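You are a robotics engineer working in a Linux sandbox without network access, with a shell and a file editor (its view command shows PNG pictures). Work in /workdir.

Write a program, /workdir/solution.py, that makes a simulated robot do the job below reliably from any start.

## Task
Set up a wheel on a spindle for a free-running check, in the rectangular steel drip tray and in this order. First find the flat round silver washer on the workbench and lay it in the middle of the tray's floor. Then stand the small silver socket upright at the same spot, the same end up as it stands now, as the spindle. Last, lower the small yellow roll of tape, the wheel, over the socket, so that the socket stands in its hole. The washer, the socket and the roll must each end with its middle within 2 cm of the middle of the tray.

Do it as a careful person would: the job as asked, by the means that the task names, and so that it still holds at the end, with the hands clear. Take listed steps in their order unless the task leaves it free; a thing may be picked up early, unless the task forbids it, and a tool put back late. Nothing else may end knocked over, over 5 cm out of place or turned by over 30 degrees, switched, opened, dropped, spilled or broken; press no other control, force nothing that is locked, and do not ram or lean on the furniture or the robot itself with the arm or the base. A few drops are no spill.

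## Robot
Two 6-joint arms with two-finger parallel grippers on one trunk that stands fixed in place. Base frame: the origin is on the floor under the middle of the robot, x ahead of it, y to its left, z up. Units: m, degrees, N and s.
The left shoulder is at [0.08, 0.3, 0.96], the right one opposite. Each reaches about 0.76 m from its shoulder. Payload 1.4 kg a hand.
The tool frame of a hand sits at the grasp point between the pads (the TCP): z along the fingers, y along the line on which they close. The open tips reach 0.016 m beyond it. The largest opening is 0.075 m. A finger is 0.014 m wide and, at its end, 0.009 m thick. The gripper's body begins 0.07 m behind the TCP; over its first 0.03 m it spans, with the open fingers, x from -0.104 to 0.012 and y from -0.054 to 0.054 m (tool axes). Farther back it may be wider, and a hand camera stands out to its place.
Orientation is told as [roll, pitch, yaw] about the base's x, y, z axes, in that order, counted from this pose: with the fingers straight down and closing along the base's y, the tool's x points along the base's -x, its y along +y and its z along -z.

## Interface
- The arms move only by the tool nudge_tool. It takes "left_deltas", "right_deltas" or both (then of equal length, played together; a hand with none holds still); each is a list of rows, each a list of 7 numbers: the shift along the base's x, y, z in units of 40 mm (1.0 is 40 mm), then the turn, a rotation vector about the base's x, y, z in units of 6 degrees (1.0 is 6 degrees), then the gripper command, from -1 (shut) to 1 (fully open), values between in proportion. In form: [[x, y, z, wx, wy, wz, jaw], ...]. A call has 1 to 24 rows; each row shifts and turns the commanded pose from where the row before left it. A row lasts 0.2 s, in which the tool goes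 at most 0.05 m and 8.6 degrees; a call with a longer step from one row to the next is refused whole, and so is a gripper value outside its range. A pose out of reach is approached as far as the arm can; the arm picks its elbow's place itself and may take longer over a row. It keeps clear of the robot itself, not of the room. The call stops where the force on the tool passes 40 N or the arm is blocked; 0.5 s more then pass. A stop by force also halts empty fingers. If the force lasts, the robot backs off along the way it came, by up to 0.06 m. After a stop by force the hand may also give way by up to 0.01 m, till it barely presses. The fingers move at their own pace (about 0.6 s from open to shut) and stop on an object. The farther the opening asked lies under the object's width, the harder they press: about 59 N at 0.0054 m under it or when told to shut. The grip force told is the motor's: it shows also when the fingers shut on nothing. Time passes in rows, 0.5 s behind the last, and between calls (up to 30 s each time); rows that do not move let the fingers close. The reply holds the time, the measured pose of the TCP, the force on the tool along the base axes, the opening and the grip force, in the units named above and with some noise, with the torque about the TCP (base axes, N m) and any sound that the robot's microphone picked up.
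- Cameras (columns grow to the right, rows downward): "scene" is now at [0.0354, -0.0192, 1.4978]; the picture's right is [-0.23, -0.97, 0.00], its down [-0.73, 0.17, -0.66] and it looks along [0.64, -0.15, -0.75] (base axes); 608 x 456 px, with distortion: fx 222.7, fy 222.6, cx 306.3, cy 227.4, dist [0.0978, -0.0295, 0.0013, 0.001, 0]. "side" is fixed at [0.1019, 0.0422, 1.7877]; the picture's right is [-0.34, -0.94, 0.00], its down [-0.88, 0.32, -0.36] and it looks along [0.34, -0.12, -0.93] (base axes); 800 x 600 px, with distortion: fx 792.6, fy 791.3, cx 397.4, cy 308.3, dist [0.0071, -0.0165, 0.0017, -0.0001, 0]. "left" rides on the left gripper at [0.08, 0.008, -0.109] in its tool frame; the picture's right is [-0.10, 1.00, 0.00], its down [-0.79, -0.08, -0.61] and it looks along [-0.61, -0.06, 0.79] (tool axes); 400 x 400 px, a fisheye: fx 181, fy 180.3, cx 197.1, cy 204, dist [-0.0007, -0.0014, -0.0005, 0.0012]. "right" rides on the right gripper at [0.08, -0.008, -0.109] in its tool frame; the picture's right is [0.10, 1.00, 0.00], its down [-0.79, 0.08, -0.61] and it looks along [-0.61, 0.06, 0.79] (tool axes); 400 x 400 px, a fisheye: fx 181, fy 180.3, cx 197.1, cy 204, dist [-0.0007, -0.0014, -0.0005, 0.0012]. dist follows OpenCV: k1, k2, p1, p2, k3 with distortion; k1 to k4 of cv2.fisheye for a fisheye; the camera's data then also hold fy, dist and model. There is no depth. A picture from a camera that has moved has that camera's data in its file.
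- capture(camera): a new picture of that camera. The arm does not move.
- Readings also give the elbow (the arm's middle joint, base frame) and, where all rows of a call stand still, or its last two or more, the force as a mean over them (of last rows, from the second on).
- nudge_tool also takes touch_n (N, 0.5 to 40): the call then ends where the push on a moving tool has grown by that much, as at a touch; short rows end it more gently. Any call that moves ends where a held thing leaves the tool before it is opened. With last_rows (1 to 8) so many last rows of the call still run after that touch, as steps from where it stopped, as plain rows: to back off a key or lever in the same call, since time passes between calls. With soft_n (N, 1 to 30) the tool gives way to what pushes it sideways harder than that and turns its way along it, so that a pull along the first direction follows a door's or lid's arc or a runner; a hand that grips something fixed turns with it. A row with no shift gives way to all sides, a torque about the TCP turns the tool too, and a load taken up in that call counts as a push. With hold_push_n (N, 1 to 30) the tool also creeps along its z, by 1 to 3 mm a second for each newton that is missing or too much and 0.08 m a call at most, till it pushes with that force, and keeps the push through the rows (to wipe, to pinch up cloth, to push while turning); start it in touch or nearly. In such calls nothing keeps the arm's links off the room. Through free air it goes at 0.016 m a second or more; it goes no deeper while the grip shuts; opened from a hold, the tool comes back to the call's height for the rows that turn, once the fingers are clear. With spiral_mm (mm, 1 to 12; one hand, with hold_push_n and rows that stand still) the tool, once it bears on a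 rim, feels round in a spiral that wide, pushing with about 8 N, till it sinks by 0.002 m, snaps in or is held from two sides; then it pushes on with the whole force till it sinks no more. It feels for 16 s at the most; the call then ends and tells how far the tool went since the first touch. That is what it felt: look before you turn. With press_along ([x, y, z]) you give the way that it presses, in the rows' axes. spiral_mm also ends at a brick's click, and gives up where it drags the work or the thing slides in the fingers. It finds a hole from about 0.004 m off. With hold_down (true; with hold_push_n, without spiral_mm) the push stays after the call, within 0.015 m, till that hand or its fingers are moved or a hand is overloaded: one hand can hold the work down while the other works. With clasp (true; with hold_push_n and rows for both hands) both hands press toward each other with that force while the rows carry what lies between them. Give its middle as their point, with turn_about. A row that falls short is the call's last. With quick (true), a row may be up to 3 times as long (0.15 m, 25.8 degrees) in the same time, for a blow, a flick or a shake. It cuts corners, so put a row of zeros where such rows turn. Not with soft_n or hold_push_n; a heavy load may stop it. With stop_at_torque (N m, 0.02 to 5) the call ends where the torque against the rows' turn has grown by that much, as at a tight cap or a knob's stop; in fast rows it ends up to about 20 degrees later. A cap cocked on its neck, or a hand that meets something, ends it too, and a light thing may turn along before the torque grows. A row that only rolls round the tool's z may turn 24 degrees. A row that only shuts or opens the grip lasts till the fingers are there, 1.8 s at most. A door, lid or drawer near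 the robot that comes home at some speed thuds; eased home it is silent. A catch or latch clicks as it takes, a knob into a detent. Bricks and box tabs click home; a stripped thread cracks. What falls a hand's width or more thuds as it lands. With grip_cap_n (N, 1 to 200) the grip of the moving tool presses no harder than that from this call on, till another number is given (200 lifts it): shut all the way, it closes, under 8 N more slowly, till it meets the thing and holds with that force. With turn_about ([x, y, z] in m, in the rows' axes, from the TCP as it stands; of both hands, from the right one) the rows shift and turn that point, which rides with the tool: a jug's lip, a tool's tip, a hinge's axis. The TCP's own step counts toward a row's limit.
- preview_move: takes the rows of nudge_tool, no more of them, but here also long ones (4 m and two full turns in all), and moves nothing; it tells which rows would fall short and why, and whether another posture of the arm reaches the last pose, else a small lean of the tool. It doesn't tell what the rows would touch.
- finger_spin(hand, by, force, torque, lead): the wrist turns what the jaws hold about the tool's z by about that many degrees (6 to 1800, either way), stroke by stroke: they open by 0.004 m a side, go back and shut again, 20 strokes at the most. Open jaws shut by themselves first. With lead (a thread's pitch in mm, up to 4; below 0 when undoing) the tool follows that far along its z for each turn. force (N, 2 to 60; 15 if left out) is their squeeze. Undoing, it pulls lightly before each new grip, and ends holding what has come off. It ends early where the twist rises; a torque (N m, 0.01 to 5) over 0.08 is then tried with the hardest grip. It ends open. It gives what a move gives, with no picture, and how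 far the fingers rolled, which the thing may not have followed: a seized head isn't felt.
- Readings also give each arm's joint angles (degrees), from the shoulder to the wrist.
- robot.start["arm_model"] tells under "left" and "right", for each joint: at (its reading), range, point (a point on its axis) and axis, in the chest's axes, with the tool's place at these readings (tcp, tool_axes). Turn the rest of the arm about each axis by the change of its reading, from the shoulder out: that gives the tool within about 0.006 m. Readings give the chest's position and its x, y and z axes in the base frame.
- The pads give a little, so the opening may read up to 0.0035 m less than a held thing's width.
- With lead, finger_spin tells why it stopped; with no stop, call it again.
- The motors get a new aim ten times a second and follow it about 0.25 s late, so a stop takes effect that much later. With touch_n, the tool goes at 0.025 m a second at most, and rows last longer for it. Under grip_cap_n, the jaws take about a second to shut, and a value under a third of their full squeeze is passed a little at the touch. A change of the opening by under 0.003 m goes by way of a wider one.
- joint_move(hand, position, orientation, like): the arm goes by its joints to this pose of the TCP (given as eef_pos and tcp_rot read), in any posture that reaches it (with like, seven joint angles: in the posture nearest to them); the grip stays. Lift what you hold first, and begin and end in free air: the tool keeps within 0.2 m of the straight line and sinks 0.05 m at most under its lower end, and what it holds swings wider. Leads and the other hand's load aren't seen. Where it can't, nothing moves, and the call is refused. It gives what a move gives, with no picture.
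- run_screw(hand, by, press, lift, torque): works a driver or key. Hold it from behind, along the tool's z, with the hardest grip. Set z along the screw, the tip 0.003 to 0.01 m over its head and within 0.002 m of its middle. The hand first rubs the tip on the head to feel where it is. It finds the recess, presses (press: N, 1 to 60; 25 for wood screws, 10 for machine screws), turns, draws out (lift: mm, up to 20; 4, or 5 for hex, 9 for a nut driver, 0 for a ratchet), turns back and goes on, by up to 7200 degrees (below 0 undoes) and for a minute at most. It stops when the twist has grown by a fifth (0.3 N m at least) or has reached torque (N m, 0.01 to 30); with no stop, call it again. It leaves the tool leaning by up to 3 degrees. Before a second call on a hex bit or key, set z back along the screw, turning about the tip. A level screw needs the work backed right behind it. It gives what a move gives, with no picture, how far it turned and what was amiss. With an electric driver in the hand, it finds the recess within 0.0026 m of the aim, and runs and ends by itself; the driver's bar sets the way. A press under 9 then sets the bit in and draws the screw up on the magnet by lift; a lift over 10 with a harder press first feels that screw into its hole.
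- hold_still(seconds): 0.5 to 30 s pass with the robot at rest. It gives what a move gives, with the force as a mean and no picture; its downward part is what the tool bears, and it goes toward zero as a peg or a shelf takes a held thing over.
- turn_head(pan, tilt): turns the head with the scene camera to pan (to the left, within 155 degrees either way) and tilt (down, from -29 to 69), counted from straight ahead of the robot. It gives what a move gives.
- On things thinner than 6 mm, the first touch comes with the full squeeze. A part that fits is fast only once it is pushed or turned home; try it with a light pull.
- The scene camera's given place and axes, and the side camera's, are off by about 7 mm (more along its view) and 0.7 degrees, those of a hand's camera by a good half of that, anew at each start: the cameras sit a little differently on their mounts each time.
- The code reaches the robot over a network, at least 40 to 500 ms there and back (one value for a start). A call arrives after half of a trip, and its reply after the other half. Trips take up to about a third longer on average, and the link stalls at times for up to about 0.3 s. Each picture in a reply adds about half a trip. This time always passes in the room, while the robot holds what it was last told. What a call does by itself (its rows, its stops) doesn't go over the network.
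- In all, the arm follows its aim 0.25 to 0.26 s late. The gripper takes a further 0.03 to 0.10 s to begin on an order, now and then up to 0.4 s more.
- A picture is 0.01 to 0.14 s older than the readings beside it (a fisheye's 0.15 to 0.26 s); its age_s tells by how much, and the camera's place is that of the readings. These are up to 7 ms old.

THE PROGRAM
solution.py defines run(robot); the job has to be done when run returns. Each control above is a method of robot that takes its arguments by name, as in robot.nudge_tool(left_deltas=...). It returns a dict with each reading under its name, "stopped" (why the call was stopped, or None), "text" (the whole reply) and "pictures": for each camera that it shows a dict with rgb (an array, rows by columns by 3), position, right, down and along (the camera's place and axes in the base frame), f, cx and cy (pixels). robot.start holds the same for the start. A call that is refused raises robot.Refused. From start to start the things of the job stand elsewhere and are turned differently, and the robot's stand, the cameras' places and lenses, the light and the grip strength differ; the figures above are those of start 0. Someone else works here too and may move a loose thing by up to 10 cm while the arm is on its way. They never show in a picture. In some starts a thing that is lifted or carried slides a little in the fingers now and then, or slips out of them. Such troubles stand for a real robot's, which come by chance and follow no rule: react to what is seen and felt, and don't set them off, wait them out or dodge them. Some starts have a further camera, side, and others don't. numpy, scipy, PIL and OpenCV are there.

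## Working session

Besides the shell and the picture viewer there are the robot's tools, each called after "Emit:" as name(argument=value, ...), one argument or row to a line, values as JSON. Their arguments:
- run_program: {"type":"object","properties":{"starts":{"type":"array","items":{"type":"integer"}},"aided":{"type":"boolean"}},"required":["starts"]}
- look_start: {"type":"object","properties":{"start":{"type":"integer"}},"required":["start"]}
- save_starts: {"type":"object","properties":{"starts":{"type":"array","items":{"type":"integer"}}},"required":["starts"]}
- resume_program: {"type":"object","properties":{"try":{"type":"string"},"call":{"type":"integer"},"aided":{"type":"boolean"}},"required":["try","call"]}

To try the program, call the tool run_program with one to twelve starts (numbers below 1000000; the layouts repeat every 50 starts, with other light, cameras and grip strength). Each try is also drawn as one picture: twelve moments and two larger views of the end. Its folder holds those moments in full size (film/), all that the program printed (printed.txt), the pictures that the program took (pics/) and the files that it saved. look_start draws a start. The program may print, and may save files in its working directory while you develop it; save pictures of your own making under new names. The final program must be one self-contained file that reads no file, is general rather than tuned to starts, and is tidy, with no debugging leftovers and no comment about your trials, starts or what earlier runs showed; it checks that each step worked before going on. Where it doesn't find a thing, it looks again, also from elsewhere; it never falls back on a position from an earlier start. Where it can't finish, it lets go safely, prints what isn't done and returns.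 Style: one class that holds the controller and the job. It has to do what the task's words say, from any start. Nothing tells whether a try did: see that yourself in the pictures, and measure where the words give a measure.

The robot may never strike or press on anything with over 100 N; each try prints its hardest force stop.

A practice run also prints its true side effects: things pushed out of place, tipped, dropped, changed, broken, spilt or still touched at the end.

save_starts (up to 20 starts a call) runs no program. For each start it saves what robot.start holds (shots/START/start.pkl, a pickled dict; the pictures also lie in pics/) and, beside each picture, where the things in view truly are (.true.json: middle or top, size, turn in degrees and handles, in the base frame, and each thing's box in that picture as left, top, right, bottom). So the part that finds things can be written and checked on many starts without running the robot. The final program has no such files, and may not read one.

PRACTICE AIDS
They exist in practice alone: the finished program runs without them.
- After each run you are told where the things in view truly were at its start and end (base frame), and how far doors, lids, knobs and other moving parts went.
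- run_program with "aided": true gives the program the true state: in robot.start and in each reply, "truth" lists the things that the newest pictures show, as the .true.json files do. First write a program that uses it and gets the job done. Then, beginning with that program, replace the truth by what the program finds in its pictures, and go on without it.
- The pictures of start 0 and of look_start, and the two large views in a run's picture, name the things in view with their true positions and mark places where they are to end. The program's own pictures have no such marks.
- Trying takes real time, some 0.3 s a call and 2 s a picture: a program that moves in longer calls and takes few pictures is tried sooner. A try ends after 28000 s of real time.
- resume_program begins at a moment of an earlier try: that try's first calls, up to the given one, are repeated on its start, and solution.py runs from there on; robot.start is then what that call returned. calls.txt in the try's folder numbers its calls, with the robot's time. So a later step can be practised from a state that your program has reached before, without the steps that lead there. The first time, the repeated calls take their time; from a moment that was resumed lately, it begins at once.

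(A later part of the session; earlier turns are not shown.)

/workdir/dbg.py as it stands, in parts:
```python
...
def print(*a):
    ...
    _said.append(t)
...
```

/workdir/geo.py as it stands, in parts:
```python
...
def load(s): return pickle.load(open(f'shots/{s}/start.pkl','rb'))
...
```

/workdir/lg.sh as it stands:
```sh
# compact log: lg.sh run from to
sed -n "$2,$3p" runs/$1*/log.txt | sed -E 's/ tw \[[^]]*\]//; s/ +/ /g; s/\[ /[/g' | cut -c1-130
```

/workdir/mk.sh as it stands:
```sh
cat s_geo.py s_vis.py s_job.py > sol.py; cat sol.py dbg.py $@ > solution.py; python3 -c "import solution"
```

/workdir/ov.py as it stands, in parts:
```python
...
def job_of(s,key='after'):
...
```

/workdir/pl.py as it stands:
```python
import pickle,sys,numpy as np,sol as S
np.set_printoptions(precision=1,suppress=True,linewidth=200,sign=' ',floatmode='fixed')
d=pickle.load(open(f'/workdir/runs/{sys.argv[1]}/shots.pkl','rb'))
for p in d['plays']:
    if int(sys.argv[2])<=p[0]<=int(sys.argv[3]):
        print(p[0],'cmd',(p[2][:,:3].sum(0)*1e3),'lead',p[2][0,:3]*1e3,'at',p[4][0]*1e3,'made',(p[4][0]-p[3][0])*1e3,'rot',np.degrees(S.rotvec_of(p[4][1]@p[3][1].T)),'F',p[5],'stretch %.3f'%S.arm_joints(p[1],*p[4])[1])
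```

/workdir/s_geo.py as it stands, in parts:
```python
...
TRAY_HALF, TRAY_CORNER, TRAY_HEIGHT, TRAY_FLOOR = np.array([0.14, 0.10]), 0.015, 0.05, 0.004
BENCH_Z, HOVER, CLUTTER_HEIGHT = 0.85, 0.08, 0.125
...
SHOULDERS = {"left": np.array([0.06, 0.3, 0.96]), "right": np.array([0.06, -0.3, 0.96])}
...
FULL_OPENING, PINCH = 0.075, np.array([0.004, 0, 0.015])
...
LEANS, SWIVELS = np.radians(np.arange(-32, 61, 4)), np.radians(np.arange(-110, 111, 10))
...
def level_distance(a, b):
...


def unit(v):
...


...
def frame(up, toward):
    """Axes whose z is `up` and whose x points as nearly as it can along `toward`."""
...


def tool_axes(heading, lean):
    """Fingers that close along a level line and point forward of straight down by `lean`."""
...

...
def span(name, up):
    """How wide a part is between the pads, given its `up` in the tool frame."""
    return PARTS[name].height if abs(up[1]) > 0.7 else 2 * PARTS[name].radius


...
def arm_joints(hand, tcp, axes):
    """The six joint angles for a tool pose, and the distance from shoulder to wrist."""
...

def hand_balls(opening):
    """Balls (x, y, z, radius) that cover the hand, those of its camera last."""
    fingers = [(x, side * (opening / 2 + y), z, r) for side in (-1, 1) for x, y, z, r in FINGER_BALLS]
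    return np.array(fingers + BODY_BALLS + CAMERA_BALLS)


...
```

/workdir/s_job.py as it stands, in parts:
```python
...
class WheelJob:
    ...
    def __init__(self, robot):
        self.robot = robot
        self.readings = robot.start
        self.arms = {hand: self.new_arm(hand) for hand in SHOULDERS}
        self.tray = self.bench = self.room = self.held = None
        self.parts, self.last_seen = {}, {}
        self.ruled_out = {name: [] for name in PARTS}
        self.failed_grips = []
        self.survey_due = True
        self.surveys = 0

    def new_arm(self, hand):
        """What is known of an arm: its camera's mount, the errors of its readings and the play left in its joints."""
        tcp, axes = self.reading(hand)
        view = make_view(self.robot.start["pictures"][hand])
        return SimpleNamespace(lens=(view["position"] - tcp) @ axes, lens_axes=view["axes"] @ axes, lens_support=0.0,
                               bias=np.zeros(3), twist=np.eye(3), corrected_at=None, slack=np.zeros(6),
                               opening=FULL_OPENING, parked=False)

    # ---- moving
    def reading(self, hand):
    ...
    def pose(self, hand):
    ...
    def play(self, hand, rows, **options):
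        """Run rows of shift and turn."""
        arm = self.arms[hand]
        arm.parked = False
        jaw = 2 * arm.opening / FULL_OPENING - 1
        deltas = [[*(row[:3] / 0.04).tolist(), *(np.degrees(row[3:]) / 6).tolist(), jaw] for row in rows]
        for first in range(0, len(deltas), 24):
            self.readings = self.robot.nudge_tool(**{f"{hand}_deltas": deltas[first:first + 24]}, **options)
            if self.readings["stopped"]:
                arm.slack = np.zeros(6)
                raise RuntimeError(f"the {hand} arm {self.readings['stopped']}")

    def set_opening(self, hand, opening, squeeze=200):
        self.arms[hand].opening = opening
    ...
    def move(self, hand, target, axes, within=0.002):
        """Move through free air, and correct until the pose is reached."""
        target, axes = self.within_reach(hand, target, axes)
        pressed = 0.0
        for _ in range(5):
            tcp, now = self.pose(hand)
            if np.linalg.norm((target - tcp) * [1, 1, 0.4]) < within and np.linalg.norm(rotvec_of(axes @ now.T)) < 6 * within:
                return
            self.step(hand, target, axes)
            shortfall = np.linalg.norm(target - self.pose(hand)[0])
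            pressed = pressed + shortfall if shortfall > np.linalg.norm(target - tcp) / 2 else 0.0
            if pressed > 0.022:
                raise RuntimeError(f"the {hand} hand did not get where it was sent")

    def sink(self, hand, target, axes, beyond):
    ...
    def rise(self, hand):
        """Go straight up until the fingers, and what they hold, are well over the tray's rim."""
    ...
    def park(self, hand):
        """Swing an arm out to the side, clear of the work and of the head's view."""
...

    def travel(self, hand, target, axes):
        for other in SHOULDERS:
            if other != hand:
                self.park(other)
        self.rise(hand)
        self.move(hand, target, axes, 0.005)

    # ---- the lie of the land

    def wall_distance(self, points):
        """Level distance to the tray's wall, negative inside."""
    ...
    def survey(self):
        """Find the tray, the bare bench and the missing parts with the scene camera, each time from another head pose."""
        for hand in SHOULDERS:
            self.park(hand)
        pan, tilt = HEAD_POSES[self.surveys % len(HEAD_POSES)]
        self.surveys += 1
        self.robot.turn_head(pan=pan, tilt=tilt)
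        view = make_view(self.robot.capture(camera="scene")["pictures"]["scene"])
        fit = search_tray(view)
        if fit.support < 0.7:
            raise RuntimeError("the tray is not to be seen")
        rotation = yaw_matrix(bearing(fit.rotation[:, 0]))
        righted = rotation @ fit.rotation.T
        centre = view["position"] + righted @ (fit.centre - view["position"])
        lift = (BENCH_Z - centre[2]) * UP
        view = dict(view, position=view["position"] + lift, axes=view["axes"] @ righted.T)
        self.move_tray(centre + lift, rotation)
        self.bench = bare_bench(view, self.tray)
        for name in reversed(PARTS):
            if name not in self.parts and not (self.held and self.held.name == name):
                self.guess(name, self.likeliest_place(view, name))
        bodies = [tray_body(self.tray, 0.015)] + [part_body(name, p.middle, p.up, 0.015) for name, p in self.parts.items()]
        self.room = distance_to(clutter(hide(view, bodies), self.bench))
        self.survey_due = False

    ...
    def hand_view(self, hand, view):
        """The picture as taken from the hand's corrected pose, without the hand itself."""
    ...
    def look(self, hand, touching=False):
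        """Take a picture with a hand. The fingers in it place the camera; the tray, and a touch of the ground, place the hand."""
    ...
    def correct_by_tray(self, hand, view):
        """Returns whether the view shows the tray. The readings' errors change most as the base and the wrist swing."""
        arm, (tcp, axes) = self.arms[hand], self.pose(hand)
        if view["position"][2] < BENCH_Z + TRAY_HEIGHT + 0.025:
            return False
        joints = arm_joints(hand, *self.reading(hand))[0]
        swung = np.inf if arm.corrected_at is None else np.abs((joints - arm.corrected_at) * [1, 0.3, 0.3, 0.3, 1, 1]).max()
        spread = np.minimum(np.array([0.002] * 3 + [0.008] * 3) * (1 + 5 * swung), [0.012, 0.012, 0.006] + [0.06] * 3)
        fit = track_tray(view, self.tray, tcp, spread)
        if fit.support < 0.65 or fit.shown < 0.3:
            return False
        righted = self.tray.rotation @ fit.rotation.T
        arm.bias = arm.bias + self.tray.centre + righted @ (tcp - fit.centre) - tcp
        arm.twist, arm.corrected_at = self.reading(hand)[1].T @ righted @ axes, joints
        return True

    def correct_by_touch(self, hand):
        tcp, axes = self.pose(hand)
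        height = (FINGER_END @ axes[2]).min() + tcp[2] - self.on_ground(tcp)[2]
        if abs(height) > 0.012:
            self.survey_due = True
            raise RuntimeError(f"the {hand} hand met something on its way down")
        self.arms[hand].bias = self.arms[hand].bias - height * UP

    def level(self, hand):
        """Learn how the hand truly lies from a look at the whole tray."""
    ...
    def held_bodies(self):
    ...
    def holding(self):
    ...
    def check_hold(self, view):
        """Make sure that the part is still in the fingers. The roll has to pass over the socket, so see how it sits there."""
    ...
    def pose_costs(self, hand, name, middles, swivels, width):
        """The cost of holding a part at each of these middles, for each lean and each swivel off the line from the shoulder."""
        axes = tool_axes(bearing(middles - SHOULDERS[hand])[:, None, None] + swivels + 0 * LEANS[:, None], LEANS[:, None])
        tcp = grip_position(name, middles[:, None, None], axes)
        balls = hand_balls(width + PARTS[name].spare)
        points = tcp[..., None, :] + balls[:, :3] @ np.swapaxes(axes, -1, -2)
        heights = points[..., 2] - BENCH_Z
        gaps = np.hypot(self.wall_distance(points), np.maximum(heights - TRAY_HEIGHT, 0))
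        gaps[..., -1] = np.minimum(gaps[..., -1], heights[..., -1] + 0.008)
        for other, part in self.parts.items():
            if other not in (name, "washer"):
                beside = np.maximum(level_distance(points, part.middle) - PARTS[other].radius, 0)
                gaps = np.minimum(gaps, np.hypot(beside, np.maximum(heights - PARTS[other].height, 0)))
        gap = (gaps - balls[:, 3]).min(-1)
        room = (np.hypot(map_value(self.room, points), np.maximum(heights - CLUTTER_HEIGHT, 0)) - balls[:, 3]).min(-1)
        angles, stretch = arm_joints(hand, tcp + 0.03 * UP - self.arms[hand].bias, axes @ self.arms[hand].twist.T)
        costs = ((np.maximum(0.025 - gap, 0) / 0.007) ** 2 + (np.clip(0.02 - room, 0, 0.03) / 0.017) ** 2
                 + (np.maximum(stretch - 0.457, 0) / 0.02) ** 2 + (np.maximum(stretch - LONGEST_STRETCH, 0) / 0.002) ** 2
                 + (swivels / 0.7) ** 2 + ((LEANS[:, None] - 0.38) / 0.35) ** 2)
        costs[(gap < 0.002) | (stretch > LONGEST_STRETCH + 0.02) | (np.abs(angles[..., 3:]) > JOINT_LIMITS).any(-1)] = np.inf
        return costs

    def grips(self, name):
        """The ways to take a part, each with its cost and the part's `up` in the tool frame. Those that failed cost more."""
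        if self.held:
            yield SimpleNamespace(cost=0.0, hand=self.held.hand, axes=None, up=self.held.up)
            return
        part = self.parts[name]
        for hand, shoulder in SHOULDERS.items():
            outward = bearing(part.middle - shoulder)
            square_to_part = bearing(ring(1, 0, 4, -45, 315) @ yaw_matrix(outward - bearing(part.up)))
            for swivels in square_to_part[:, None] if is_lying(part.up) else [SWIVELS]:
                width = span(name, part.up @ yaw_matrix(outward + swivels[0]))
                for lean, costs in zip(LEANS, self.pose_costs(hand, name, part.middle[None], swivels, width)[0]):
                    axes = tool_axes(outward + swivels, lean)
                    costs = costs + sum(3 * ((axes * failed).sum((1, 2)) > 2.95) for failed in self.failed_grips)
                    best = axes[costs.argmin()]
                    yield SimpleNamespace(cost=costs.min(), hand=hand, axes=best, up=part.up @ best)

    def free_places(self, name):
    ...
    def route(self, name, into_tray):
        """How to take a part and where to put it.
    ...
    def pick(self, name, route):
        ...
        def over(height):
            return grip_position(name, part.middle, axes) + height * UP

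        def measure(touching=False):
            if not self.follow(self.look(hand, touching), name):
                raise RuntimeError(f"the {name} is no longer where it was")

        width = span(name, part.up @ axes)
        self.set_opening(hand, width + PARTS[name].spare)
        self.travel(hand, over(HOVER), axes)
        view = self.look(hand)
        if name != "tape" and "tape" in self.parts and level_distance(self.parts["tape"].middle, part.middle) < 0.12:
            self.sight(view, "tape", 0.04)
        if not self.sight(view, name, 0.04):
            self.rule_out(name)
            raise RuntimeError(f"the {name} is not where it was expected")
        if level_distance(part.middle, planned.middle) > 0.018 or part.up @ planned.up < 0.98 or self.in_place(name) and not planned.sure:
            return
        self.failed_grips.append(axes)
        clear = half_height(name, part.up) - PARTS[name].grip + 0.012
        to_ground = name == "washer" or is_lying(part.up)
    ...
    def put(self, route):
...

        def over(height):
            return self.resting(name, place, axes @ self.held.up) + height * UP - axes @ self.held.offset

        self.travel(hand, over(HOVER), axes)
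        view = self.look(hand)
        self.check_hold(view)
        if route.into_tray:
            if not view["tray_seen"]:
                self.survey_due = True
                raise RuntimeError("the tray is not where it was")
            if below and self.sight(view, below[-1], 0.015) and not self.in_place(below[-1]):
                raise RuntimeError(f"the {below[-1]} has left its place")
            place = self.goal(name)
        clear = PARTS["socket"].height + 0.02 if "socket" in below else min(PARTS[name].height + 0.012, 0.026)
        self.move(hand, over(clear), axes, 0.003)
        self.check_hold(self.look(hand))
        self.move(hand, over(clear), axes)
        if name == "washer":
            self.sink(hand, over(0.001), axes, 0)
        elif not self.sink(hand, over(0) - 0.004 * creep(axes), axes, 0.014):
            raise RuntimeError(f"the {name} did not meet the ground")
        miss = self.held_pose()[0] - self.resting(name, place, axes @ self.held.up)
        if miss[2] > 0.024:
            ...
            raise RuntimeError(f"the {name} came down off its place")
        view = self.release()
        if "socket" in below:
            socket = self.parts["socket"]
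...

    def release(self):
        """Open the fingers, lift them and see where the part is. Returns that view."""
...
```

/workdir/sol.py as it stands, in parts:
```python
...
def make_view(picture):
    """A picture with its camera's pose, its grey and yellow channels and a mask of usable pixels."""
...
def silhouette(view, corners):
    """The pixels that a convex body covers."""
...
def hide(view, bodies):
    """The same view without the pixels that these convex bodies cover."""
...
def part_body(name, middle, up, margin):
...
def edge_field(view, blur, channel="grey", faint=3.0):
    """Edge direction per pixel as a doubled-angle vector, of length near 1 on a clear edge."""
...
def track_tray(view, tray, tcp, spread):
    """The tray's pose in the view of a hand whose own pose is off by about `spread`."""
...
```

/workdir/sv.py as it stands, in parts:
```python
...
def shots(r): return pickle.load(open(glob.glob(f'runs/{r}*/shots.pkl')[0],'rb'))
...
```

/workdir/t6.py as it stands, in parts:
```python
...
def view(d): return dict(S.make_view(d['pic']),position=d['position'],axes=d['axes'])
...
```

```bash
cd /workdir; sh lg.sh 022_start26 1 400 | cut -c1-135 | awk '/dropped/{f=1} f' | grep -E "route|Setback|socket r|washer r|shut|sink True" | head -70
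```

```text
[120] socket r0.015 q 0.20 0.20 0.31 0.30 0.34 0.52 [502.9 -132.6 863.0] LYING -124 (0.33) err [-9.1 6.6 1.0] tilt 90
[120] route socket right cost 59.2 head/lean -34/24 6/20 RELAY [450.0 -330.0 864.0]
[125] socket r0.04 q 0.33 0.39 0.59 [509.7 -138.5 863.0] LYING -127 (0.75) err [-2.4 0.6 1.0] tilt 90
[138] sink True at [-0.8 -1.0 -0.7] short [2.7 0.8 1.5 -2.5 1.2 2.7]
[150] sink True at [0.0 0.8 -1.9] short [-1.4 -0.7 -1.2 0.1 1.9]
[161] sink True at [0.9 0.4 -1.4] short [0.6 1.1 -3.8 0.8 2.6]
[163] shut: w 27.7 F 26.5
Setback: the right arm stopped in row 5 (right hand): the held thing left the tool; the commanded pose is now the measured one.
[167] socket r0.015 q 0.12 0.14 0.18 0.43 0.44 0.61 [515.3 -90.1 865.5] LYING -71 (0.04) err [-1.4 -0.0 3.5] tilt 90
[167] route socket right cost 57.4 head/lean 19/28 6/20 RELAY [450.0 -330.0 864.0]
[170] socket r0.04 q 0.29 0.34 0.41 0.29 0.34 0.41 [510.6 -93.0 865.5] LYING 113 (0.04) err [-6.0 -2.9 3.5] tilt 90
[170] route socket right cost 59.4 head/lean 23/24 -21/20 RELAY [450.0 -450.0 864.0]
[173] socket r0.04 q 0.32 0.28 0.32 0.32 0.29 0.34 NONE [510.6 -93.0 865.5] LYING 113 (0.04) err [-6.0 -2.9 3.5] tilt 90
Setback: the socket is not where it was expected.
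[177] route socket right cost 0.2 head/lean 27/24 24/24 tray
[180] socket r0.04 q 0.31 0.38 0.31 0.31 0.38 0.31 [502.9 -90.0 868.0] err [-11.9 -0.0 6.0] tilt 90
[191] sink True at [1.5 1.0 3.5] short [3.2 -1.6 -2.2 2.2]
[193] shut: w 7.4 F 0.0
[196] socket r0.015 q 0.29 0.34 0.40 0.29 0.36 0.38 [504.3 -90.3 863.0] LYING -54 (0.27) err [-13.4 -7.4 1.0] tilt 90
Setback: the fingers missed the socket.
[197] route socket right cost 60.3 head/lean 36/24 6/20 RELAY [450.0 -330.0 864.0]
[200] socket r0.04 q 0.30 0.33 0.52 [518.3 -82.0 863.0] LYING -70 (0.17) err [0.6 0.9 1.0] tilt 90
[200] route socket right cost 59.4 head/lean 20/36 6/20 RELAY [450.0 -330.0 864.0]
[203] socket r0.04 q 0.28 0.32 0.51 [513.7 -83.5 863.0] LYING -67 (0.15) err [-4.0 -0.6 1.0] tilt 90
[213] sink True at [3.4 1.3 0.3] short [-1.4 -3.5 0.3 2.6]
[215] shut: w 27.5 F 26.2
[217] route socket right cost 57.2 head/lean - 6/20 RELAY [450.0 -330.0 864.0]
[230] sink True at [1.1 0.2 2.3] short [-1.4 -1.6 -0.9 2.8]
[233] socket r0.015 q 0.28 0.33 0.51 [445.4 -329.5 859.0] LYING -83 (0.31) err [-6.8 -1.9 1.0] tilt 90
[233] route socket right cost 17.7 head/lean -83/-32 4/52 tray
[236] socket r0.04 q 0.35 0.51 0.63 [445.8 -331.7 859.0] LYING -84 (0.22) err [-6.4 -4.1 1.0] tilt 90
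[244] sink True at [1.6 0.6 12.1] short [-1.2 4.9]
[246] shut: w 12.1 F 29.5
[249] socket r0.015 q 0.26 0.42 0.68 [443.8 -321.5 859.0] LYING 98 (0.12) err [-8.3 -1.9 1.0] tilt 90
Setback: the fingers missed the socket.
[250] route socket right cost 58.0 head/lean 8/20 -27/20 RELAY [450.0 -420.0 864.0]
[253] socket r0.04 q 0.24 0.32 0.39 0.22 0.32 0.38 [443.2 -320.8 859.0] LYING -94 (0.16) err [-9.0 -1.2 1.0] tilt 90
[253] route socket right cost 22.0 head/lean -94/-32 4/52 tray
[256] socket r0.04 q 0.39 0.40 0.58 [452.8 -325.6 859.0] LYING 97 (0.03) err [0.7 -6.0 1.0] tilt 90
[256] route socket right cost 57.3 head/lean 7/20 -27/20 RELAY [450.0 -420.0 864.0]
[259] socket r0.04 q 0.27 0.31 0.47 [443.0 -324.9 859.0] LYING -93 (0.32) err [-9.1 -5.3 1.0] tilt 90
[259] route socket right cost 21.8 head/lean -93/-32 4/52 tray
[262] socket r0.04 q 0.31 0.42 0.69 [451.3 -321.8 859.0] LYING -84 (0.01) err [-0.9 -2.2 1.0] tilt 90
[270] sink True at [0.2 0.2 9.2] short [-2.7 3.0]
[272] shut: w 12.1 F 29.2
[275] socket r0.015 q 0.39 0.48 0.63 [449.6 -313.8 859.0] LYING 92 (0.34) err [-0.4 -0.2 1.0] tilt 90
Setback: the fingers missed the socket.
[276] route socket right cost 57.6 head/lean 2/20 -27/20 RELAY [450.0 -420.0 864.0]
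[279] socket r0.04 q 0.26 0.35 0.46 [451.1 -313.3 859.0] LYING 84 (0.41) err [1.0 0.3 1.0] tilt 90
[288] sink True at [-0.6 -0.0 -2.3] short [-3.5 -4.0 -1.6 2.6]
[290] shut: w 27.8 F 27.6
[292] route socket right cost 57.7 head/lean - -27/20 RELAY [450.0 -420.0 864.0]
[307] sink True at [-0.1 0.4 0.6] short [-0.8 0.5 -1.8 0.9 2.9]
[310] socket r0.015 q 0.36 0.40 0.55 [444.4 -416.9 859.0] LYING 55 (0.25) err [-4.7 2.7 1.0] tilt 90
[310] route socket right cost 23.3 head/lean 55/-24 14/56 tray
[314] socket r0.04 q 0.37 0.45 0.56 [441.0 -421.6 859.0] LYING 62 (0.66) err [-8.1 -2.0 1.0] tilt 90
[324] sink True at [-1.1 -0.0 -1.2] short [-1.1 -2.9 -2.2 2.2]
[326] shut: w 18.5 F 26.6
[328] route socket right cost 14.2 head/lean - 14/56 tray
[330] washer r0.015 q 0.06 0.57 [577.9 -38.0 855.2] err [1.6 1.3 0.2] tilt 0
Setback: the washer has left its place.
[331] route socket right cost 23.0 head/lean - -21/56 RELAY [450.0 -450.0 864.0]
[343] sink True at [5.7 -2.1 4.1] short [-2.5 -0.8 2.5]
[346] socket r0.015 q 0.68 [455.8 -451.6 864.0] err [-2.6 -1.1 0.0] tilt 0
[346] route washer right cost 7.1 head/lean 27/40 14/32 tray
[350] washer r0.04 q 0.50 [577.1 -39.0 855.2] err [0.8 0.3 0.2] tilt 0
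[360] sink True at [2.5 0.9 0.1] short [-1.1 1.4 0.8 2.8]
[372] sink True at [3.8 1.8 0.6] short [1.2 1.4 -0.5 1.6]
[382] sink True at [1.3 0.2 0.9] short [-0.1 3.9 2.6]
[384] shut: w 22.8 F 14.6
```

```bash
cd /workdir; python3 pl.py 022_start26 239 244 | cut -c1-190; python3 - <<'E'
import pickle,numpy as np,sol as S
d=pickle.load(open('runs/022_start26/shots.pkl','rb'))
for p in d['plays']:
    if p[0] in(241,243,269,323): print(p[0],np.degrees(S.arm_joints(p[1],*p[4])[0]).round(0))
for s in d['shots']:
    if s['call'] in (245,271,325): print(s['st']['right_joint angles'])
E
sh lg.sh 022_start26 1 400 | grep -E "^\[2(3[6-9]|4[0-6])\]"; tail -qn 1 cd0.log cd1.log
```

```text
239 cmd [ -4.3   3.1 -10.4] lead [-1.7  0.6 -3.5] at [ 454.2 -331.8  882.2] made [-1.9  1.6 -8.9] rot [-0.1  0.6  0.4] F [1.7, -1.6, 0.4] stretch 0.455
240 cmd [ -0.1   0.6 -11.2] lead [ 0.5 -0.2 -2.2] at [ 455.3 -330.7  872.0] made [  1.1   1.1 -10.2] rot [-0.3 -0.2  0.3] F [-0.1, -0.1, 1.5] stretch 0.453
241 cmd [-1.0 -0.9 -8.4] lead [ 0.7 -0.6 -1.5] at [ 455.2 -330.5  870.0] made [-0.1  0.2 -2.0] rot [ 0.5  0.0 -0.2] F [3.7, -2.4, 4.9] stretch 0.453
242 cmd [ 0.2 -1.9 -5.9] lead [ 0.2 -1.9 -5.9] at [ 455.3 -330.9  869.6] made [ 0.1 -0.4 -0.4] rot [ 0.1 -0.2 -0.0] F [-0.3, -0.7, 5.9] stretch 0.453
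243 cmd [ 0.2 -1.8 -5.7] lead [ 0.2 -1.8 -5.7] at [ 455.6 -331.3  869.1] made [ 0.3 -0.4 -0.5] rot [ 0.4 -0.3 -0.0] F [-1.4, 0.2, 9.2] stretch 0.452
244 cmd [-0.5  4.0 12.6] lead [-0.5  4.0 12.6] at [ 455.2 -330.4  870.3] made [-0.4  0.9  1.2] rot [ 0.1  0.3 -0.1] F [0.3, -2.8, 4.6] stretch 0.453
241 [-21.  50.  71.  77.  27.  63.]
243 [-21.  50.  71.  77.  28.  63.]
269 [-21.  43.  84.  67.  30.  73.]
323 [ -2.  50.  67.  77. -22. -51.]
[-20.9, 49.6, 0.0, 71.4, 77.1, 62.1, 62.9]
[-21.3, 42.5, 0.0, 84.0, 66.9, 59.6, 73.0]
[-1.8, 49.7, 0.0, 67.3, 76.6, 112.3, -50.9]
[236] #43 r [442.2 -343.5 951.4] b [-7.7 -10.4 6.9] w 37.5 tray 0.88 0.68 
[236] socket r0.04 q 0.35 0.51 0.63 [445.8 -331.7 859.0] LYING -84 (0.22) err [-6.4 -4.1 1.0] tilt 90
[238] #44 r [445.7 -346.9 897.9] b [-10.4 -13.5 6.8] w 37.5 tray 0.78 0.39 
[238] socket follow q 0.68 [441.8 -333.2 859.0] LYING -85 (0.15) err [-10.4 -5.7 1.0] tilt 90
[244] sink True at [1.6 0.6 12.1] short [-1.2 4.9]
[245] #45 r [443.9 -343.9 867.2] b [-11.3 -13.5 -3.1] w 37.5 tray 0.86 0.31 TOUCH -9.5
[245] socket follow q 0.59 [440.7 -333.4 859.0] LYING -85 (0.05) err [-11.5 -5.8 1.0] tilt 90
[246] shut: w 12.1 F 29.5
runs/017_start18/shots.pkl 44
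runs/016_start8/shots.pkl 39
```

```bash
cd /workdir; python3 ov.py 1.3 022_start26 43 44 45; grep -E "#4[345] " runs/022_start26/log.txt | sed -E 's/ +/ /g' | cut -c1-140;  tail -qn 1 cd0.log cd1.log; ps aux | grep cd1.py | head -3
```

```text
[236] #43 r [ 442.2 -343.5 951.4] b [ -7.7 -10.4 6.9] tw [-2.1 -0.0 -5.8] w 37.5 tray 0.88 0.68 
[238] #44 r [ 445.7 -346.9 897.9] b [-10.4 -13.5 6.8] tw [-2.0 0.1 -5.6] w 37.5 tray 0.78 0.39 
[245] #45 r [ 443.9 -343.9 867.2] b [-11.3 -13.5 -3.1] tw [-1.9 0.1 -5.3] w 37.5 tray 0.86 0.31 TOUCH -9.5
runs/017_start18/shots.pkl 44
runs/017_start12/shots.pkl 51
agent     1923  0.0  0.0   4320  2672 ?        S    17:02   0:00 grep cd1.py
```

View /workdir/v/a.png

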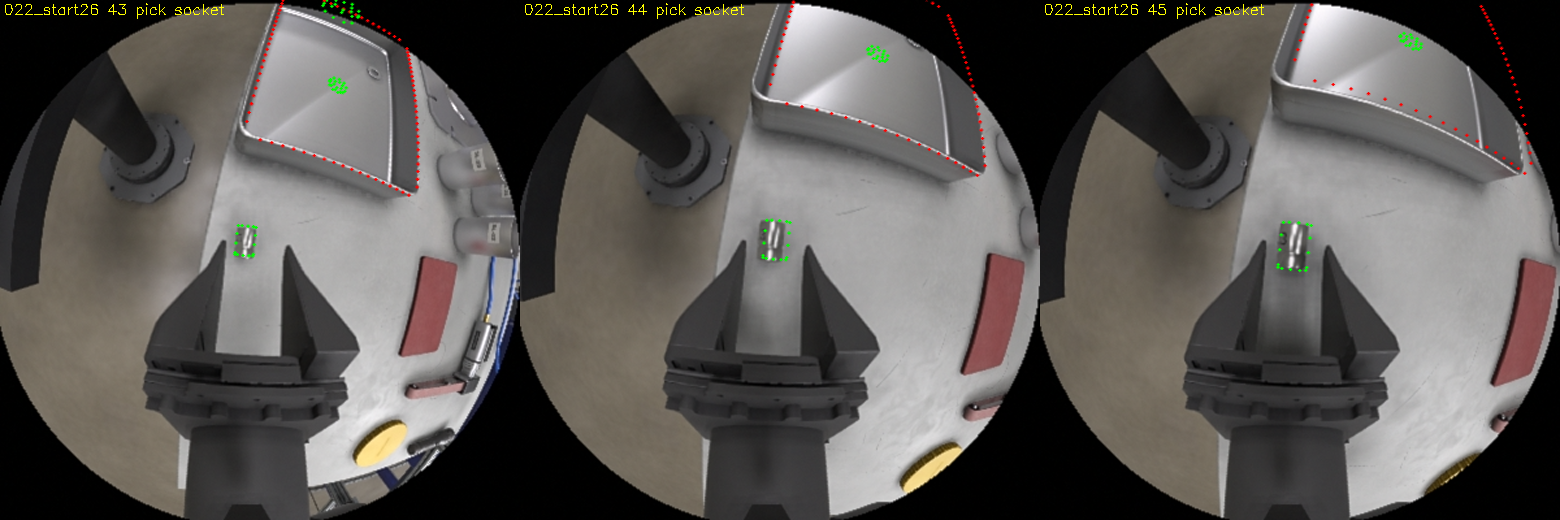

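```bash
cd /workdir; cat > rp.py <<'E'
class F:
    def __init__(s,n): s.n=n; s.t=open(n).read()
    def rep(s,a,b):
        assert s.t.count(a)==1,(s.t.count(a),a); s.t=s.t.replace(a,b)
    def between(s,a,b,new):
        i=s.t.index(a); k=s.t.index(b,i); s.t=s.t[:i]+new+s.t[k:]
    def save(s): open(s.n,'w').write(s.t)
E
python3 - <<'E'
from rp import F
g=F('s_geo.py'); j=F('s_job.py')
g.rep('''def hand_balls(opening):''','''def swing(joints, others):
    """How unlike two postures are. The readings' errors change most as the base and the wrist swing."""
    return np.abs((joints - others) * [1, 0.3, 0.3, 0.3, 1, 1]).max()


def hand_balls(opening):''')
j.rep('''bias=np.zeros(3), twist=np.eye(3), corrected_at=None, slack=np.zeros(6),
                               opening=FULL_OPENING, parked=False)
''','''bias=np.zeros(3), twist=np.eye(3), corrections=[], slack=np.zeros(6),
                               opening=FULL_OPENING, parked=False)

    def forget_corrections(self, hand):
        arm = self.arms[hand]
        arm.bias, arm.twist, arm.corrections = np.zeros(3), np.eye(3), []
''')
j.rep('''            if pressed > 0.022:
''','''            if pressed > 0.022:
                self.forget_corrections(hand)
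''')
j.rep('''                arm.slack = np.zeros(6)
''','''                arm.slack = np.zeros(6)
                if not self.held or self.holding():
                    self.forget_corrections(hand)
''')
j.rep('''    def travel(self, hand, target, axes):
        for other in SHOULDERS:
            if other != hand:
                self.park(other)
        self.rise(hand)
''','''    def travel(self, hand, target, axes):
        """Go to a pose high over the work, with the correction that was found in the likest posture."""
        for other in SHOULDERS:
            if other != hand:
                self.park(other)
        self.rise(hand)
        arm, joints = self.arms[hand], arm_joints(hand, target, axes)[0]
        if arm.corrections:
            _, arm.bias, arm.twist = min(arm.corrections, key=lambda correction: swing(correction[0], joints))
''')
j.rep('''        for hand in SHOULDERS:
            self.park(hand)
        pan, tilt''','''        for hand in SHOULDERS:
            self.forget_corrections(hand)
            self.park(hand)
        pan, tilt''')
j.between('''        """Returns whether the view shows the tray. The readings''','''    def correct_by_touch''','''        """Returns whether the view shows the tray. A fit that puts the hand far too high has taken the floor for the rim."""
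        arm, (tcp, axes) = self.arms[hand], self.pose(hand)
        if view["position"][2] < BENCH_Z + TRAY_HEIGHT + 0.025:
            return False
        joints = arm_joints(hand, *self.reading(hand))[0]
        swung = swing(arm.corrections[-1][0], joints) if arm.corrections else np.inf
        spread = np.minimum(np.array([0.002] * 3 + [0.008] * 3) * (1 + 5 * swung), [0.012, 0.012, 0.008] + [0.06] * 3)
        fit = track_tray(view, self.tray, tcp, spread)
        righted = self.tray.rotation @ fit.rotation.T
        bias = arm.bias + self.tray.centre + righted @ (tcp - fit.centre) - tcp
        if fit.support < 0.65 or fit.shown < 0.3 or bias[2] > 0.017:
            return False
        arm.bias, arm.twist = bias, self.reading(hand)[1].T @ righted @ axes
        arm.corrections.append((joints, arm.bias, arm.twist))
        return True

''')
j.rep('''            if not view["tray_seen"]:
                self.survey_due = True
''','''            if not view["tray_seen"]:
                self.forget_corrections(hand)
''')
j.rep('''        if self.held:
            self.put(route)
        elif self.arms[route.hand].corrected_at is None:
            self.level(route.hand)
        else:
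''','''        if not self.arms[route.hand].corrections:
            self.level(route.hand)
        elif self.held:
            self.put(route)
        else:
''')
g.save(); j.save()
E
sh mk.sh; sleep 500; tail -qn 1 cd0.log cd1.log
```

```text
runs/019_start14/shots.pkl 126
runs/018_start3/shots.pkl 132
```

```bash
cd /workdir; python3 - <<'E'
from rp import F
j=F('s_job.py')
j.rep('''        righted = self.tray.rotation @ fit.rotation.T
        bias = arm.bias + self.tray.centre + righted @ (tcp - fit.centre) - tcp
        if fit.support < 0.65 or fit.shown < 0.3 or bias[2] > 0.017:
            return False
        arm.bias, arm.twist = bias, self.reading(hand)[1].T @ righted @ axes
''','''        if fit.support < 0.65 or fit.shown < 0.3 or fit.change[2] < -0.02:
            return False
        righted = self.tray.rotation @ fit.rotation.T
        arm.bias = arm.bias + self.tray.centre + righted @ (tcp - fit.centre) - tcp
        arm.twist = self.reading(hand)[1].T @ righted @ axes
''')
j.rep("A fit that puts the hand far too high has","A fit that lies far too low has")
j.rep('''                 + (swivels / 0.7) ** 2 + ((LEANS[:, None] - 0.38) / 0.35) ** 2)
''','''                 + (swivels / 0.7) ** 2 + ((LEANS[:, None] - 0.38) / 0.35) ** 2
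                 + sum(3 * ((axes * tried).sum((-2, -1)) > 2.95) for tried in self.tried_axes))
''')
j.rep('''                    axes = tool_axes(outward + swivels, lean)
                    costs = costs + sum(3 * ((axes * failed).sum((1, 2)) > 2.95) for failed in self.failed_grips)
                    best = axes[costs.argmin()]
                    yield SimpleNamespace(cost=costs.min(), hand=hand, axes=best, up=part.up @ best)
''','''                    axes = tool_axes(outward + swivels[costs.argmin()], lean)
                    yield SimpleNamespace(cost=costs.min(), hand=hand, axes=axes, up=part.up @ axes)
''')
j.rep(''' in the tool frame. Those that failed cost more."""''',''' in the tool frame."""''')
j.rep('''        """The cost of holding a part at each of these middles, for each lean and each swivel off the line from the shoulder."""
''','''        """The cost of holding a part at each of these middles, for each lean and each swivel off the line from the shoulder.

        It grows near obstacles, near the end of the arm's reach and near what has been tried in vain.
        """
''')
j.t=j.t.replace('failed_grips','tried_axes')
j.rep('''        self.travel(hand, over(HOVER), axes)
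        view = self.look(hand)
        self.check_hold(view)
''','''        self.tried_axes.append(axes)
        self.travel(hand, over(HOVER), axes)
        view = self.look(hand)
        self.check_hold(view)
''')
j.rep('''        view = self.release()
        if "socket" in below:''','''        self.tried_axes = []
        view = self.release()
        if "socket" in below:''')
j.save()
E
sh mk.sh; sleep 570; tail -qn 1 cd0.log cd1.log
```

```text
runs/022_start37/shots.pkl 243
runs/022_start35/shots.pkl 268
```

```bash
cd /workdir; sleep 100; pgrep -f cd1.py; cat > cd2.py <<'E'
import pickle,numpy as np,cv2,sol as S
from ov import job_of
D=pickle.load(open('cd0.pkl','rb'))+pickle.load(open('cd1.pkl','rb'))
R=[]; cur=None
for d in D:
    if d['run']!=cur: cur=d['run']; sh=pickle.load(open(f'runs/{cur}/shots.pkl','rb'))['shots']
    s=sh[d['i']]; j=job_of(s); v=S.hide(j.hand_view(s['cam'],S.make_view(s['pic'])),j.held_bodies()+d['oth'])
    name=d['name']; lg=np.log(cv2.GaussianBlur(v['grey'],(0,0),0.7)+10)
    gr=np.hypot(*(cv2.Sobel(lg,cv2.CV_32F,i,1-i,scale=0.125) for i in(1,0)))
    E=np.linalg.norm(S.edge_field(v,0.6),axis=2); E8=np.linalg.norm(S.edge_field(v,0.6,faint=8),axis=2)
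    rgb=v['rgb'].astype(np.float32)+10; ch=rgb/rgb.mean(2,keepdims=True)
    for f in d['C']:
        if f.quality<0.25: continue
        up=f.rotation[:,2]
        m0,m1,m2=(S.silhouette(v,S.part_body(name,f.centre,up,g))*v['usable']>0 for g in(0.0005,0.005,0.016))
        if m0.sum()<5: continue
        ring=m2&~m1
        if ring.sum()<5: continue
        # label
        lab=0
        if d['m'] is not None:
            ray=S.unit(f.centre-v['position']); e=d['m']-f.centre; lat=np.linalg.norm(e-ray*(e@ray))
            ly=name=='socket' and 60<d['t'].get('tilt',0)<120
            if S.level_distance(f.centre,d['m'])<0.035 or f.near: lab=1 if (lat<0.007 or d['doubt']>0.002 and lat<0.02) and (f.k==2)==ly else -1
        R.append(dict(run=cur,i=d['i'],name=name,lab=lab,k=f.k,q=f.quality,score=f.score,sup=f.support,shown=f.shown,wall=f.wall,c=f.centre,up=up,doubt=d['doubt'],
            ein=E[m0].mean(),ein8=E8[m0].mean(),eout=E[ring].mean(),eout8=E8[ring].mean(),gin=gr[m0].mean(),gout=gr[ring].mean(),sin=lg[m0].std(),sout=lg[ring].std(),
            chroma=np.abs(ch[m0].mean(0)-1).max(),dchroma=np.abs(ch[m0].mean(0)-np.median(ch[ring],0)).max(),area=m0.sum()))
pickle.dump(R,open('cdf.pkl','wb')); print(len(R))
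E
python3 cd2.py; cat > cd3.py <<'E'
import pickle,numpy as np
np.set_printoptions(precision=2,suppress=True,linewidth=200)
R=pickle.load(open('cdf.pkl','rb'))
def best(rs,f):
    B={}
    for r in rs:
        k=(r['run'],r['i'])
        if k not in B or f(r)>f(B[k]): B[k]=r
    return list(B.values())
if __name__=='__main__':
  for name in('socket','washer'):
    for lab,sel in(('true upright',lambda r:r['lab']==1 and r['k']<2),('true lying',lambda r:r['lab']==1 and r['k']==2),('false tray',lambda r:r['lab']==0 and r['wall']<0),('false bench',lambda r:r['lab']==0 and r['wall']>0)):
        B=best([r for r in R if r['name']==name and sel(r)],lambda r:r['q'])
        if not B: continue
        print(name,lab,len(B))
        for k in('q','ein8','eout8','gin','sin','dchroma'): print('    ',k.ljust(7),np.percentile([r[k] for r in B],[0,5,25,50,75,95,100]))
E
python3 cd3.py
```

```text
5176
socket true upright 76
     q       [0.27 0.45 0.57 0.63 0.69 0.73 0.78]
     ein8    [0.15 0.18 0.29 0.36 0.47 0.53 0.58]
     eout8   [0.02 0.03 0.04 0.08 0.24 0.33 0.37]
     gin     [0.02 0.05 0.07 0.09 0.12 0.14 0.15]
     sin     [0.09 0.13 0.18 0.25 0.3  0.35 0.38]
     dchroma [0.   0.   0.01 0.01 0.02 0.27 0.35]
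socket true lying 140
     q       [0.28 0.36 0.45 0.51 0.57 0.65 0.68]
     ein8    [0.31 0.34 0.39 0.45 0.51 0.58 0.62]
     eout8   [0.02 0.03 0.05 0.07 0.1  0.19 0.37]
     gin     [0.06 0.08 0.09 0.11 0.12 0.14 0.17]
     sin     [0.12 0.21 0.28 0.33 0.37 0.42 0.47]
     dchroma [0.   0.   0.01 0.01 0.02 0.02 0.03]
socket false tray 133
     q       [0.25 0.26 0.28 0.31 0.36 0.44 0.49]
     ein8    [0.06 0.11 0.18 0.24 0.35 0.48 0.61]
     eout8   [0.07 0.09 0.15 0.19 0.25 0.39 0.48]
     gin     [0.01 0.02 0.03 0.05 0.08 0.12 0.16]
     sin     [0.04 0.08 0.12 0.17 0.26 0.37 0.5 ]
     dchroma [0.   0.   0.   0.   0.01 0.03 0.18]
socket false bench 235
     q       [0.25 0.27 0.31 0.35 0.38 0.47 0.53]
     ein8    [0.03 0.06 0.16 0.23 0.34 0.53 0.6 ]
     eout8   [0.01 0.03 0.08 0.14 0.2  0.32 0.41]
     gin     [0.01 0.01 0.03 0.05 0.08 0.13 0.18]
     sin     [0.02 0.04 0.11 0.21 0.29 0.42 0.65]
     dchroma [0.   0.   0.   0.01 0.03 0.25 0.44]
washer true upright 74
     q       [0.34 0.46 0.6  0.7  0.74 0.81 0.86]
     ein8    [0.28 0.3  0.41 0.48 0.55 0.7  0.75]
     eout8   [0.01 0.01 0.02 0.04 0.1  0.16 0.21]
     gin     [0.03 0.04 0.06 0.08 0.1  0.13 0.17]
     sin     [0.06 0.08 0.12 0.17 0.21 0.29 0.37]
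     dchroma [0.   0.   0.01 0.01 0.01 0.02 0.05]
washer false tray 14
     q       [0.27 0.27 0.29 0.3  0.37 0.44 0.48]
     ein8    [0.15 0.15 0.2  0.31 0.59 0.72 0.76]
     eout8   [0.1  0.12 0.14 0.16 0.19 0.3  0.36]
     gin     [0.02 0.02 0.03 0.05 0.09 0.1  0.11]
     sin     [0.05 0.05 0.06 0.15 0.19 0.32 0.36]
     dchroma [0.   0.   0.   0.   0.01 0.03 0.07]
washer false bench 100
     q       [0.25 0.26 0.28 0.31 0.36 0.44 0.53]
     ein8    [0.09 0.16 0.25 0.36 0.51 0.65 0.68]
     eout8   [0.03 0.04 0.06 0.13 0.18 0.36 0.46]
     gin     [0.01 0.02 0.05 0.07 0.13 0.2  0.23]
     sin     [0.02 0.05 0.12 0.18 0.28 0.55 0.57]
     dchroma [0.   0.   0.   0.01 0.07 0.22 0.45]
```

```bash
cd /workdir; cat > cd4.py <<'E'
from cd3 import *
from scipy.optimize import minimize
def ev(name,f,lab=''):
    rs=[r for r in R if r['name']==name]
    G={g:np.array([f(r) for r in best([r for r in rs if sel(r)],f)]) for g,sel in dict(up=lambda r:r['lab']==1 and r['k']<2,ly=lambda r:r['lab']==1 and r['k']==2,F=lambda r:r['lab']==0).items()}
    n=len({(r['run'],r['i']) for r in rs})
    out=[]
    for fa in(0.01,0.03,0.1,0.2):
        t=np.sort(G['F'])[-int(fa*n)-1]; out.append(f"fa{fa}: t{t:.2f} up {np.mean(G['up']>t):.2f} ly {np.mean(G['ly']>t) if len(G['ly']) else 0:.2f}")
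    print(lab.ljust(34),' | '.join(out))
for name in('socket','washer'):
    print(name); ev(name,lambda r:r['q'],'q')
    for keys in(('q','eout8'),('q','ein8'),('q','ein8','eout8'),('q','ein','eout'),('q','gin','gout'),('q','sin','sout'),('score','sup','ein8','eout8'),('q','ein8','eout8','dchroma'),('q','ein8','eout8','gin','sin','sout','dchroma')):
        rs=[r for r in R if r['name']==name]
        P=best([r for r in rs if r['lab']==1],lambda r:r['q']); N=[r for r in rs if r['lab']==0]
        X=np.array([[r[k] for k in keys]+[1] for r in P+N]); y=np.r_[np.ones(len(P)),-np.ones(len(N))]
        w=minimize(lambda w:np.logaddexp(0,-y*(X@w)).sum()+0.002*w[:-1]@w[:-1],np.zeros(X.shape[1])).x; w=w[:-1]/w[0]
        ev(name,lambda r:sum(a*r[k] for a,k in zip(w,keys)),' '.join(f'{k}{a:.1f}' for a,k in zip(w,keys)))
    for a,b in((.3,.3),(.4,.4),(.5,.5),(.7,.7)): ev(name,lambda r:r['q']+a*r['ein8']-b*r['eout8'],f'{a} {b}')
    for a in(.3,.5,.7): ev(name,lambda r:r['q']+a*(r['ein']-r['eout']),f'faint3 {a}')
E
python3 cd4.py
```

```text
socket
q                                  fa0.01: t0.51 up 0.87 ly 0.46 | fa0.03: t0.48 up 0.93 ly 0.64 | fa0.1: t0.42 up 0.96 ly 0.80 | fa0.2: t0.39 up 0.99 ly 0.89
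q1.0 eout8-0.6                     fa0.01: t0.38 up 0.89 ly 0.78 | fa0.03: t0.36 up 0.96 ly 0.84 | fa0.1: t0.33 up 0.96 ly 0.90 | fa0.2: t0.30 up 0.97 ly 0.94
q1.0 ein80.0                       fa0.01: t0.53 up 0.87 ly 0.48 | fa0.03: t0.50 up 0.93 ly 0.64 | fa0.1: t0.44 up 0.96 ly 0.81 | fa0.2: t0.40 up 0.99 ly 0.89
q1.0 ein80.1 eout8-0.7             fa0.01: t0.43 up 0.87 ly 0.81 | fa0.03: t0.41 up 0.91 ly 0.83 | fa0.1: t0.36 up 0.96 ly 0.94 | fa0.2: t0.32 up 0.99 ly 0.97
q1.0 ein0.2 eout-0.4               fa0.01: t0.43 up 0.91 ly 0.80 | fa0.03: t0.41 up 0.93 ly 0.83 | fa0.1: t0.37 up 0.97 ly 0.91 | fa0.2: t0.34 up 0.99 ly 0.96
q1.0 gin0.8 gout-2.4               fa0.01: t0.51 up 0.84 ly 0.65 | fa0.03: t0.46 up 0.91 ly 0.82 | fa0.1: t0.40 up 0.97 ly 0.94 | fa0.2: t0.36 up 0.99 ly 0.99
q1.0 sin0.3 sout-0.4               fa0.01: t0.51 up 0.79 ly 0.69 | fa0.03: t0.46 up 0.89 ly 0.82 | fa0.1: t0.41 up 0.95 ly 0.92 | fa0.2: t0.37 up 0.97 ly 0.96
score1.0 sup0.6 ein80.2 eout8-1.0  fa0.01: t0.70 up 0.82 ly 0.73 | fa0.03: t0.65 up 0.86 ly 0.78 | fa0.1: t0.56 up 0.93 ly 0.90 | fa0.2: t0.51 up 0.97 ly 0.93
q1.0 ein80.2 eout8-0.6 dchroma-0.3 fa0.01: t0.43 up 0.86 ly 0.82 | fa0.03: t0.42 up 0.89 ly 0.84 | fa0.1: t0.36 up 0.96 ly 0.95 | fa0.2: t0.33 up 0.97 ly 0.98
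q1.0 ein8-0.0 eout8-0.6 gin0.9 sin-0.0 sout-0.0 dchroma-0.3 fa0.01: t0.43 up 0.89 ly 0.84 | fa0.03: t0.41 up 0.93 ly 0.88 | fa0.1: t0.35 up 0.96 ly 0.96 | fa0.2: t0.33 up 0.97 ly 0.98
0.3 0.3                            fa0.01: t0.58 up 0.82 ly 0.64 | fa0.03: t0.54 up 0.88 ly 0.74 | fa0.1: t0.47 up 0.96 ly 0.91 | fa0.2: t0.44 up 0.97 ly 0.97
0.4 0.4                            fa0.01: t0.61 up 0.78 ly 0.64 | fa0.03: t0.57 up 0.86 ly 0.75 | fa0.1: t0.50 up 0.92 ly 0.91 | fa0.2: t0.45 up 0.97 ly 0.98
0.5 0.5                            fa0.01: t0.65 up 0.74 ly 0.62 | fa0.03: t0.60 up 0.83 ly 0.76 | fa0.1: t0.54 up 0.92 ly 0.90 | fa0.2: t0.47 up 0.97 ly 0.99
0.7 0.7                            fa0.01: t0.72 up 0.68 ly 0.61 | fa0.03: t0.67 up 0.76 ly 0.77 | fa0.1: t0.60 up 0.87 ly 0.89 | fa0.2: t0.52 up 0.92 ly 0.98
faint3 0.3                         fa0.01: t0.57 up 0.87 ly 0.71 | fa0.03: t0.54 up 0.89 ly 0.79 | fa0.1: t0.48 up 0.96 ly 0.91 | fa0.2: t0.44 up 0.99 ly 0.96
faint3 0.5                         fa0.01: t0.63 up 0.80 ly 0.74 | fa0.03: t0.60 up 0.86 ly 0.80 | fa0.1: t0.54 up 0.93 ly 0.92 | fa0.2: t0.50 up 0.96 ly 0.97
faint3 0.7                         fa0.01: t0.72 up 0.71 ly 0.71 | fa0.03: t0.69 up 0.78 ly 0.79 | fa0.1: t0.62 up 0.86 ly 0.90 | fa0.2: t0.55 up 0.93 ly 0.97
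washer
q                                  fa0.01: t0.49 up 0.93 ly 0.00 | fa0.03: t0.45 up 0.95 ly 0.00 | fa0.1: t0.40 up 0.96 ly 0.00 | fa0.2: t0.36 up 0.97 ly 0.00
q1.0 eout8-0.4                     fa0.01: t0.44 up 0.92 ly 0.00 | fa0.03: t0.41 up 0.95 ly 0.00 | fa0.1: t0.36 up 0.95 ly 0.00 | fa0.2: t0.31 up 1.00 ly 0.00
q1.0 ein8-0.2                      fa0.01: t0.38 up 0.95 ly 0.00 | fa0.03: t0.36 up 0.96 ly 0.00 | fa0.1: t0.33 up 0.96 ly 0.00 | fa0.2: t0.28 up 0.99 ly 0.00
q1.0 ein8-0.2 eout8-0.2            fa0.01: t0.39 up 0.95 ly 0.00 | fa0.03: t0.35 up 0.95 ly 0.00 | fa0.1: t0.32 up 0.96 ly 0.00 | fa0.2: t0.28 up 0.97 ly 0.00
q1.0 ein-0.3 eout-0.2              fa0.01: t0.28 up 0.93 ly 0.00 | fa0.03: t0.21 up 0.96 ly 0.00 | fa0.1: t0.18 up 0.99 ly 0.00 | fa0.2: t0.14 up 0.99 ly 0.00
q1.0 gin-0.8 gout-0.1              fa0.01: t0.40 up 0.95 ly 0.00 | fa0.03: t0.38 up 0.95 ly 0.00 | fa0.1: t0.35 up 0.96 ly 0.00 | fa0.2: t0.30 up 1.00 ly 0.00
q1.0 sin-0.5 sout0.1               fa0.01: t0.40 up 0.95 ly 0.00 | fa0.03: t0.37 up 0.96 ly 0.00 | fa0.1: t0.33 up 0.96 ly 0.00 | fa0.2: t0.30 up 1.00 ly 0.00
score1.0 sup0.9 ein8-0.5 eout8-0.6 fa0.01: t0.69 up 0.91 ly 0.00 | fa0.03: t0.64 up 0.93 ly 0.00 | fa0.1: t0.53 up 0.96 ly 0.00 | fa0.2: t0.48 up 0.99 ly 0.00
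q1.0 ein8-0.2 eout8-0.1 dchroma-0.3 fa0.01: t0.38 up 0.95 ly 0.00 | fa0.03: t0.36 up 0.95 ly 0.00 | fa0.1: t0.33 up 0.96 ly 0.00 | fa0.2: t0.28 up 0.99 ly 0.00
q1.0 ein80.1 eout8-0.4 gin-0.2 sin-0.5 sout0.3 dchroma-0.1 fa0.01: t0.41 up 0.95 ly 0.00 | fa0.03: t0.35 up 0.95 ly 0.00 | fa0.1: t0.32 up 0.97 ly 0.00 | fa0.2: t0.29 up 1.00 ly 0.00
0.3 0.3                            fa0.01: t0.66 up 0.81 ly 0.00 | fa0.03: t0.56 up 0.92 ly 0.00 | fa0.1: t0.49 up 0.95 ly 0.00 | fa0.2: t0.43 up 1.00 ly 0.00
0.4 0.4                            fa0.01: t0.72 up 0.80 ly 0.00 | fa0.03: t0.61 up 0.92 ly 0.00 | fa0.1: t0.53 up 0.95 ly 0.00 | fa0.2: t0.48 up 0.97 ly 0.00
0.5 0.5                            fa0.01: t0.76 up 0.78 ly 0.00 | fa0.03: t0.65 up 0.92 ly 0.00 | fa0.1: t0.56 up 0.95 ly 0.00 | fa0.2: t0.52 up 0.97 ly 0.00
0.7 0.7                            fa0.01: t0.86 up 0.77 ly 0.00 | fa0.03: t0.74 up 0.89 ly 0.00 | fa0.1: t0.64 up 0.93 ly 0.00 | fa0.2: t0.59 up 0.97 ly 0.00
faint3 0.3                         fa0.01: t0.66 up 0.91 ly 0.00 | fa0.03: t0.57 up 0.93 ly 0.00 | fa0.1: t0.52 up 0.95 ly 0.00 | fa0.2: t0.48 up 0.99 ly 0.00
faint3 0.5                         fa0.01: t0.74 up 0.91 ly 0.00 | fa0.03: t0.66 up 0.92 ly 0.00 | fa0.1: t0.61 up 0.95 ly 0.00 | fa0.2: t0.56 up 0.97 ly 0.00
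faint3 0.7                         fa0.01: t0.83 up 0.91 ly 0.00 | fa0.03: t0.75 up 0.92 ly 0.00 | fa0.1: t0.70 up 0.95 ly 0.00 | fa0.2: t0.66 up 0.96 ly 0.00
```

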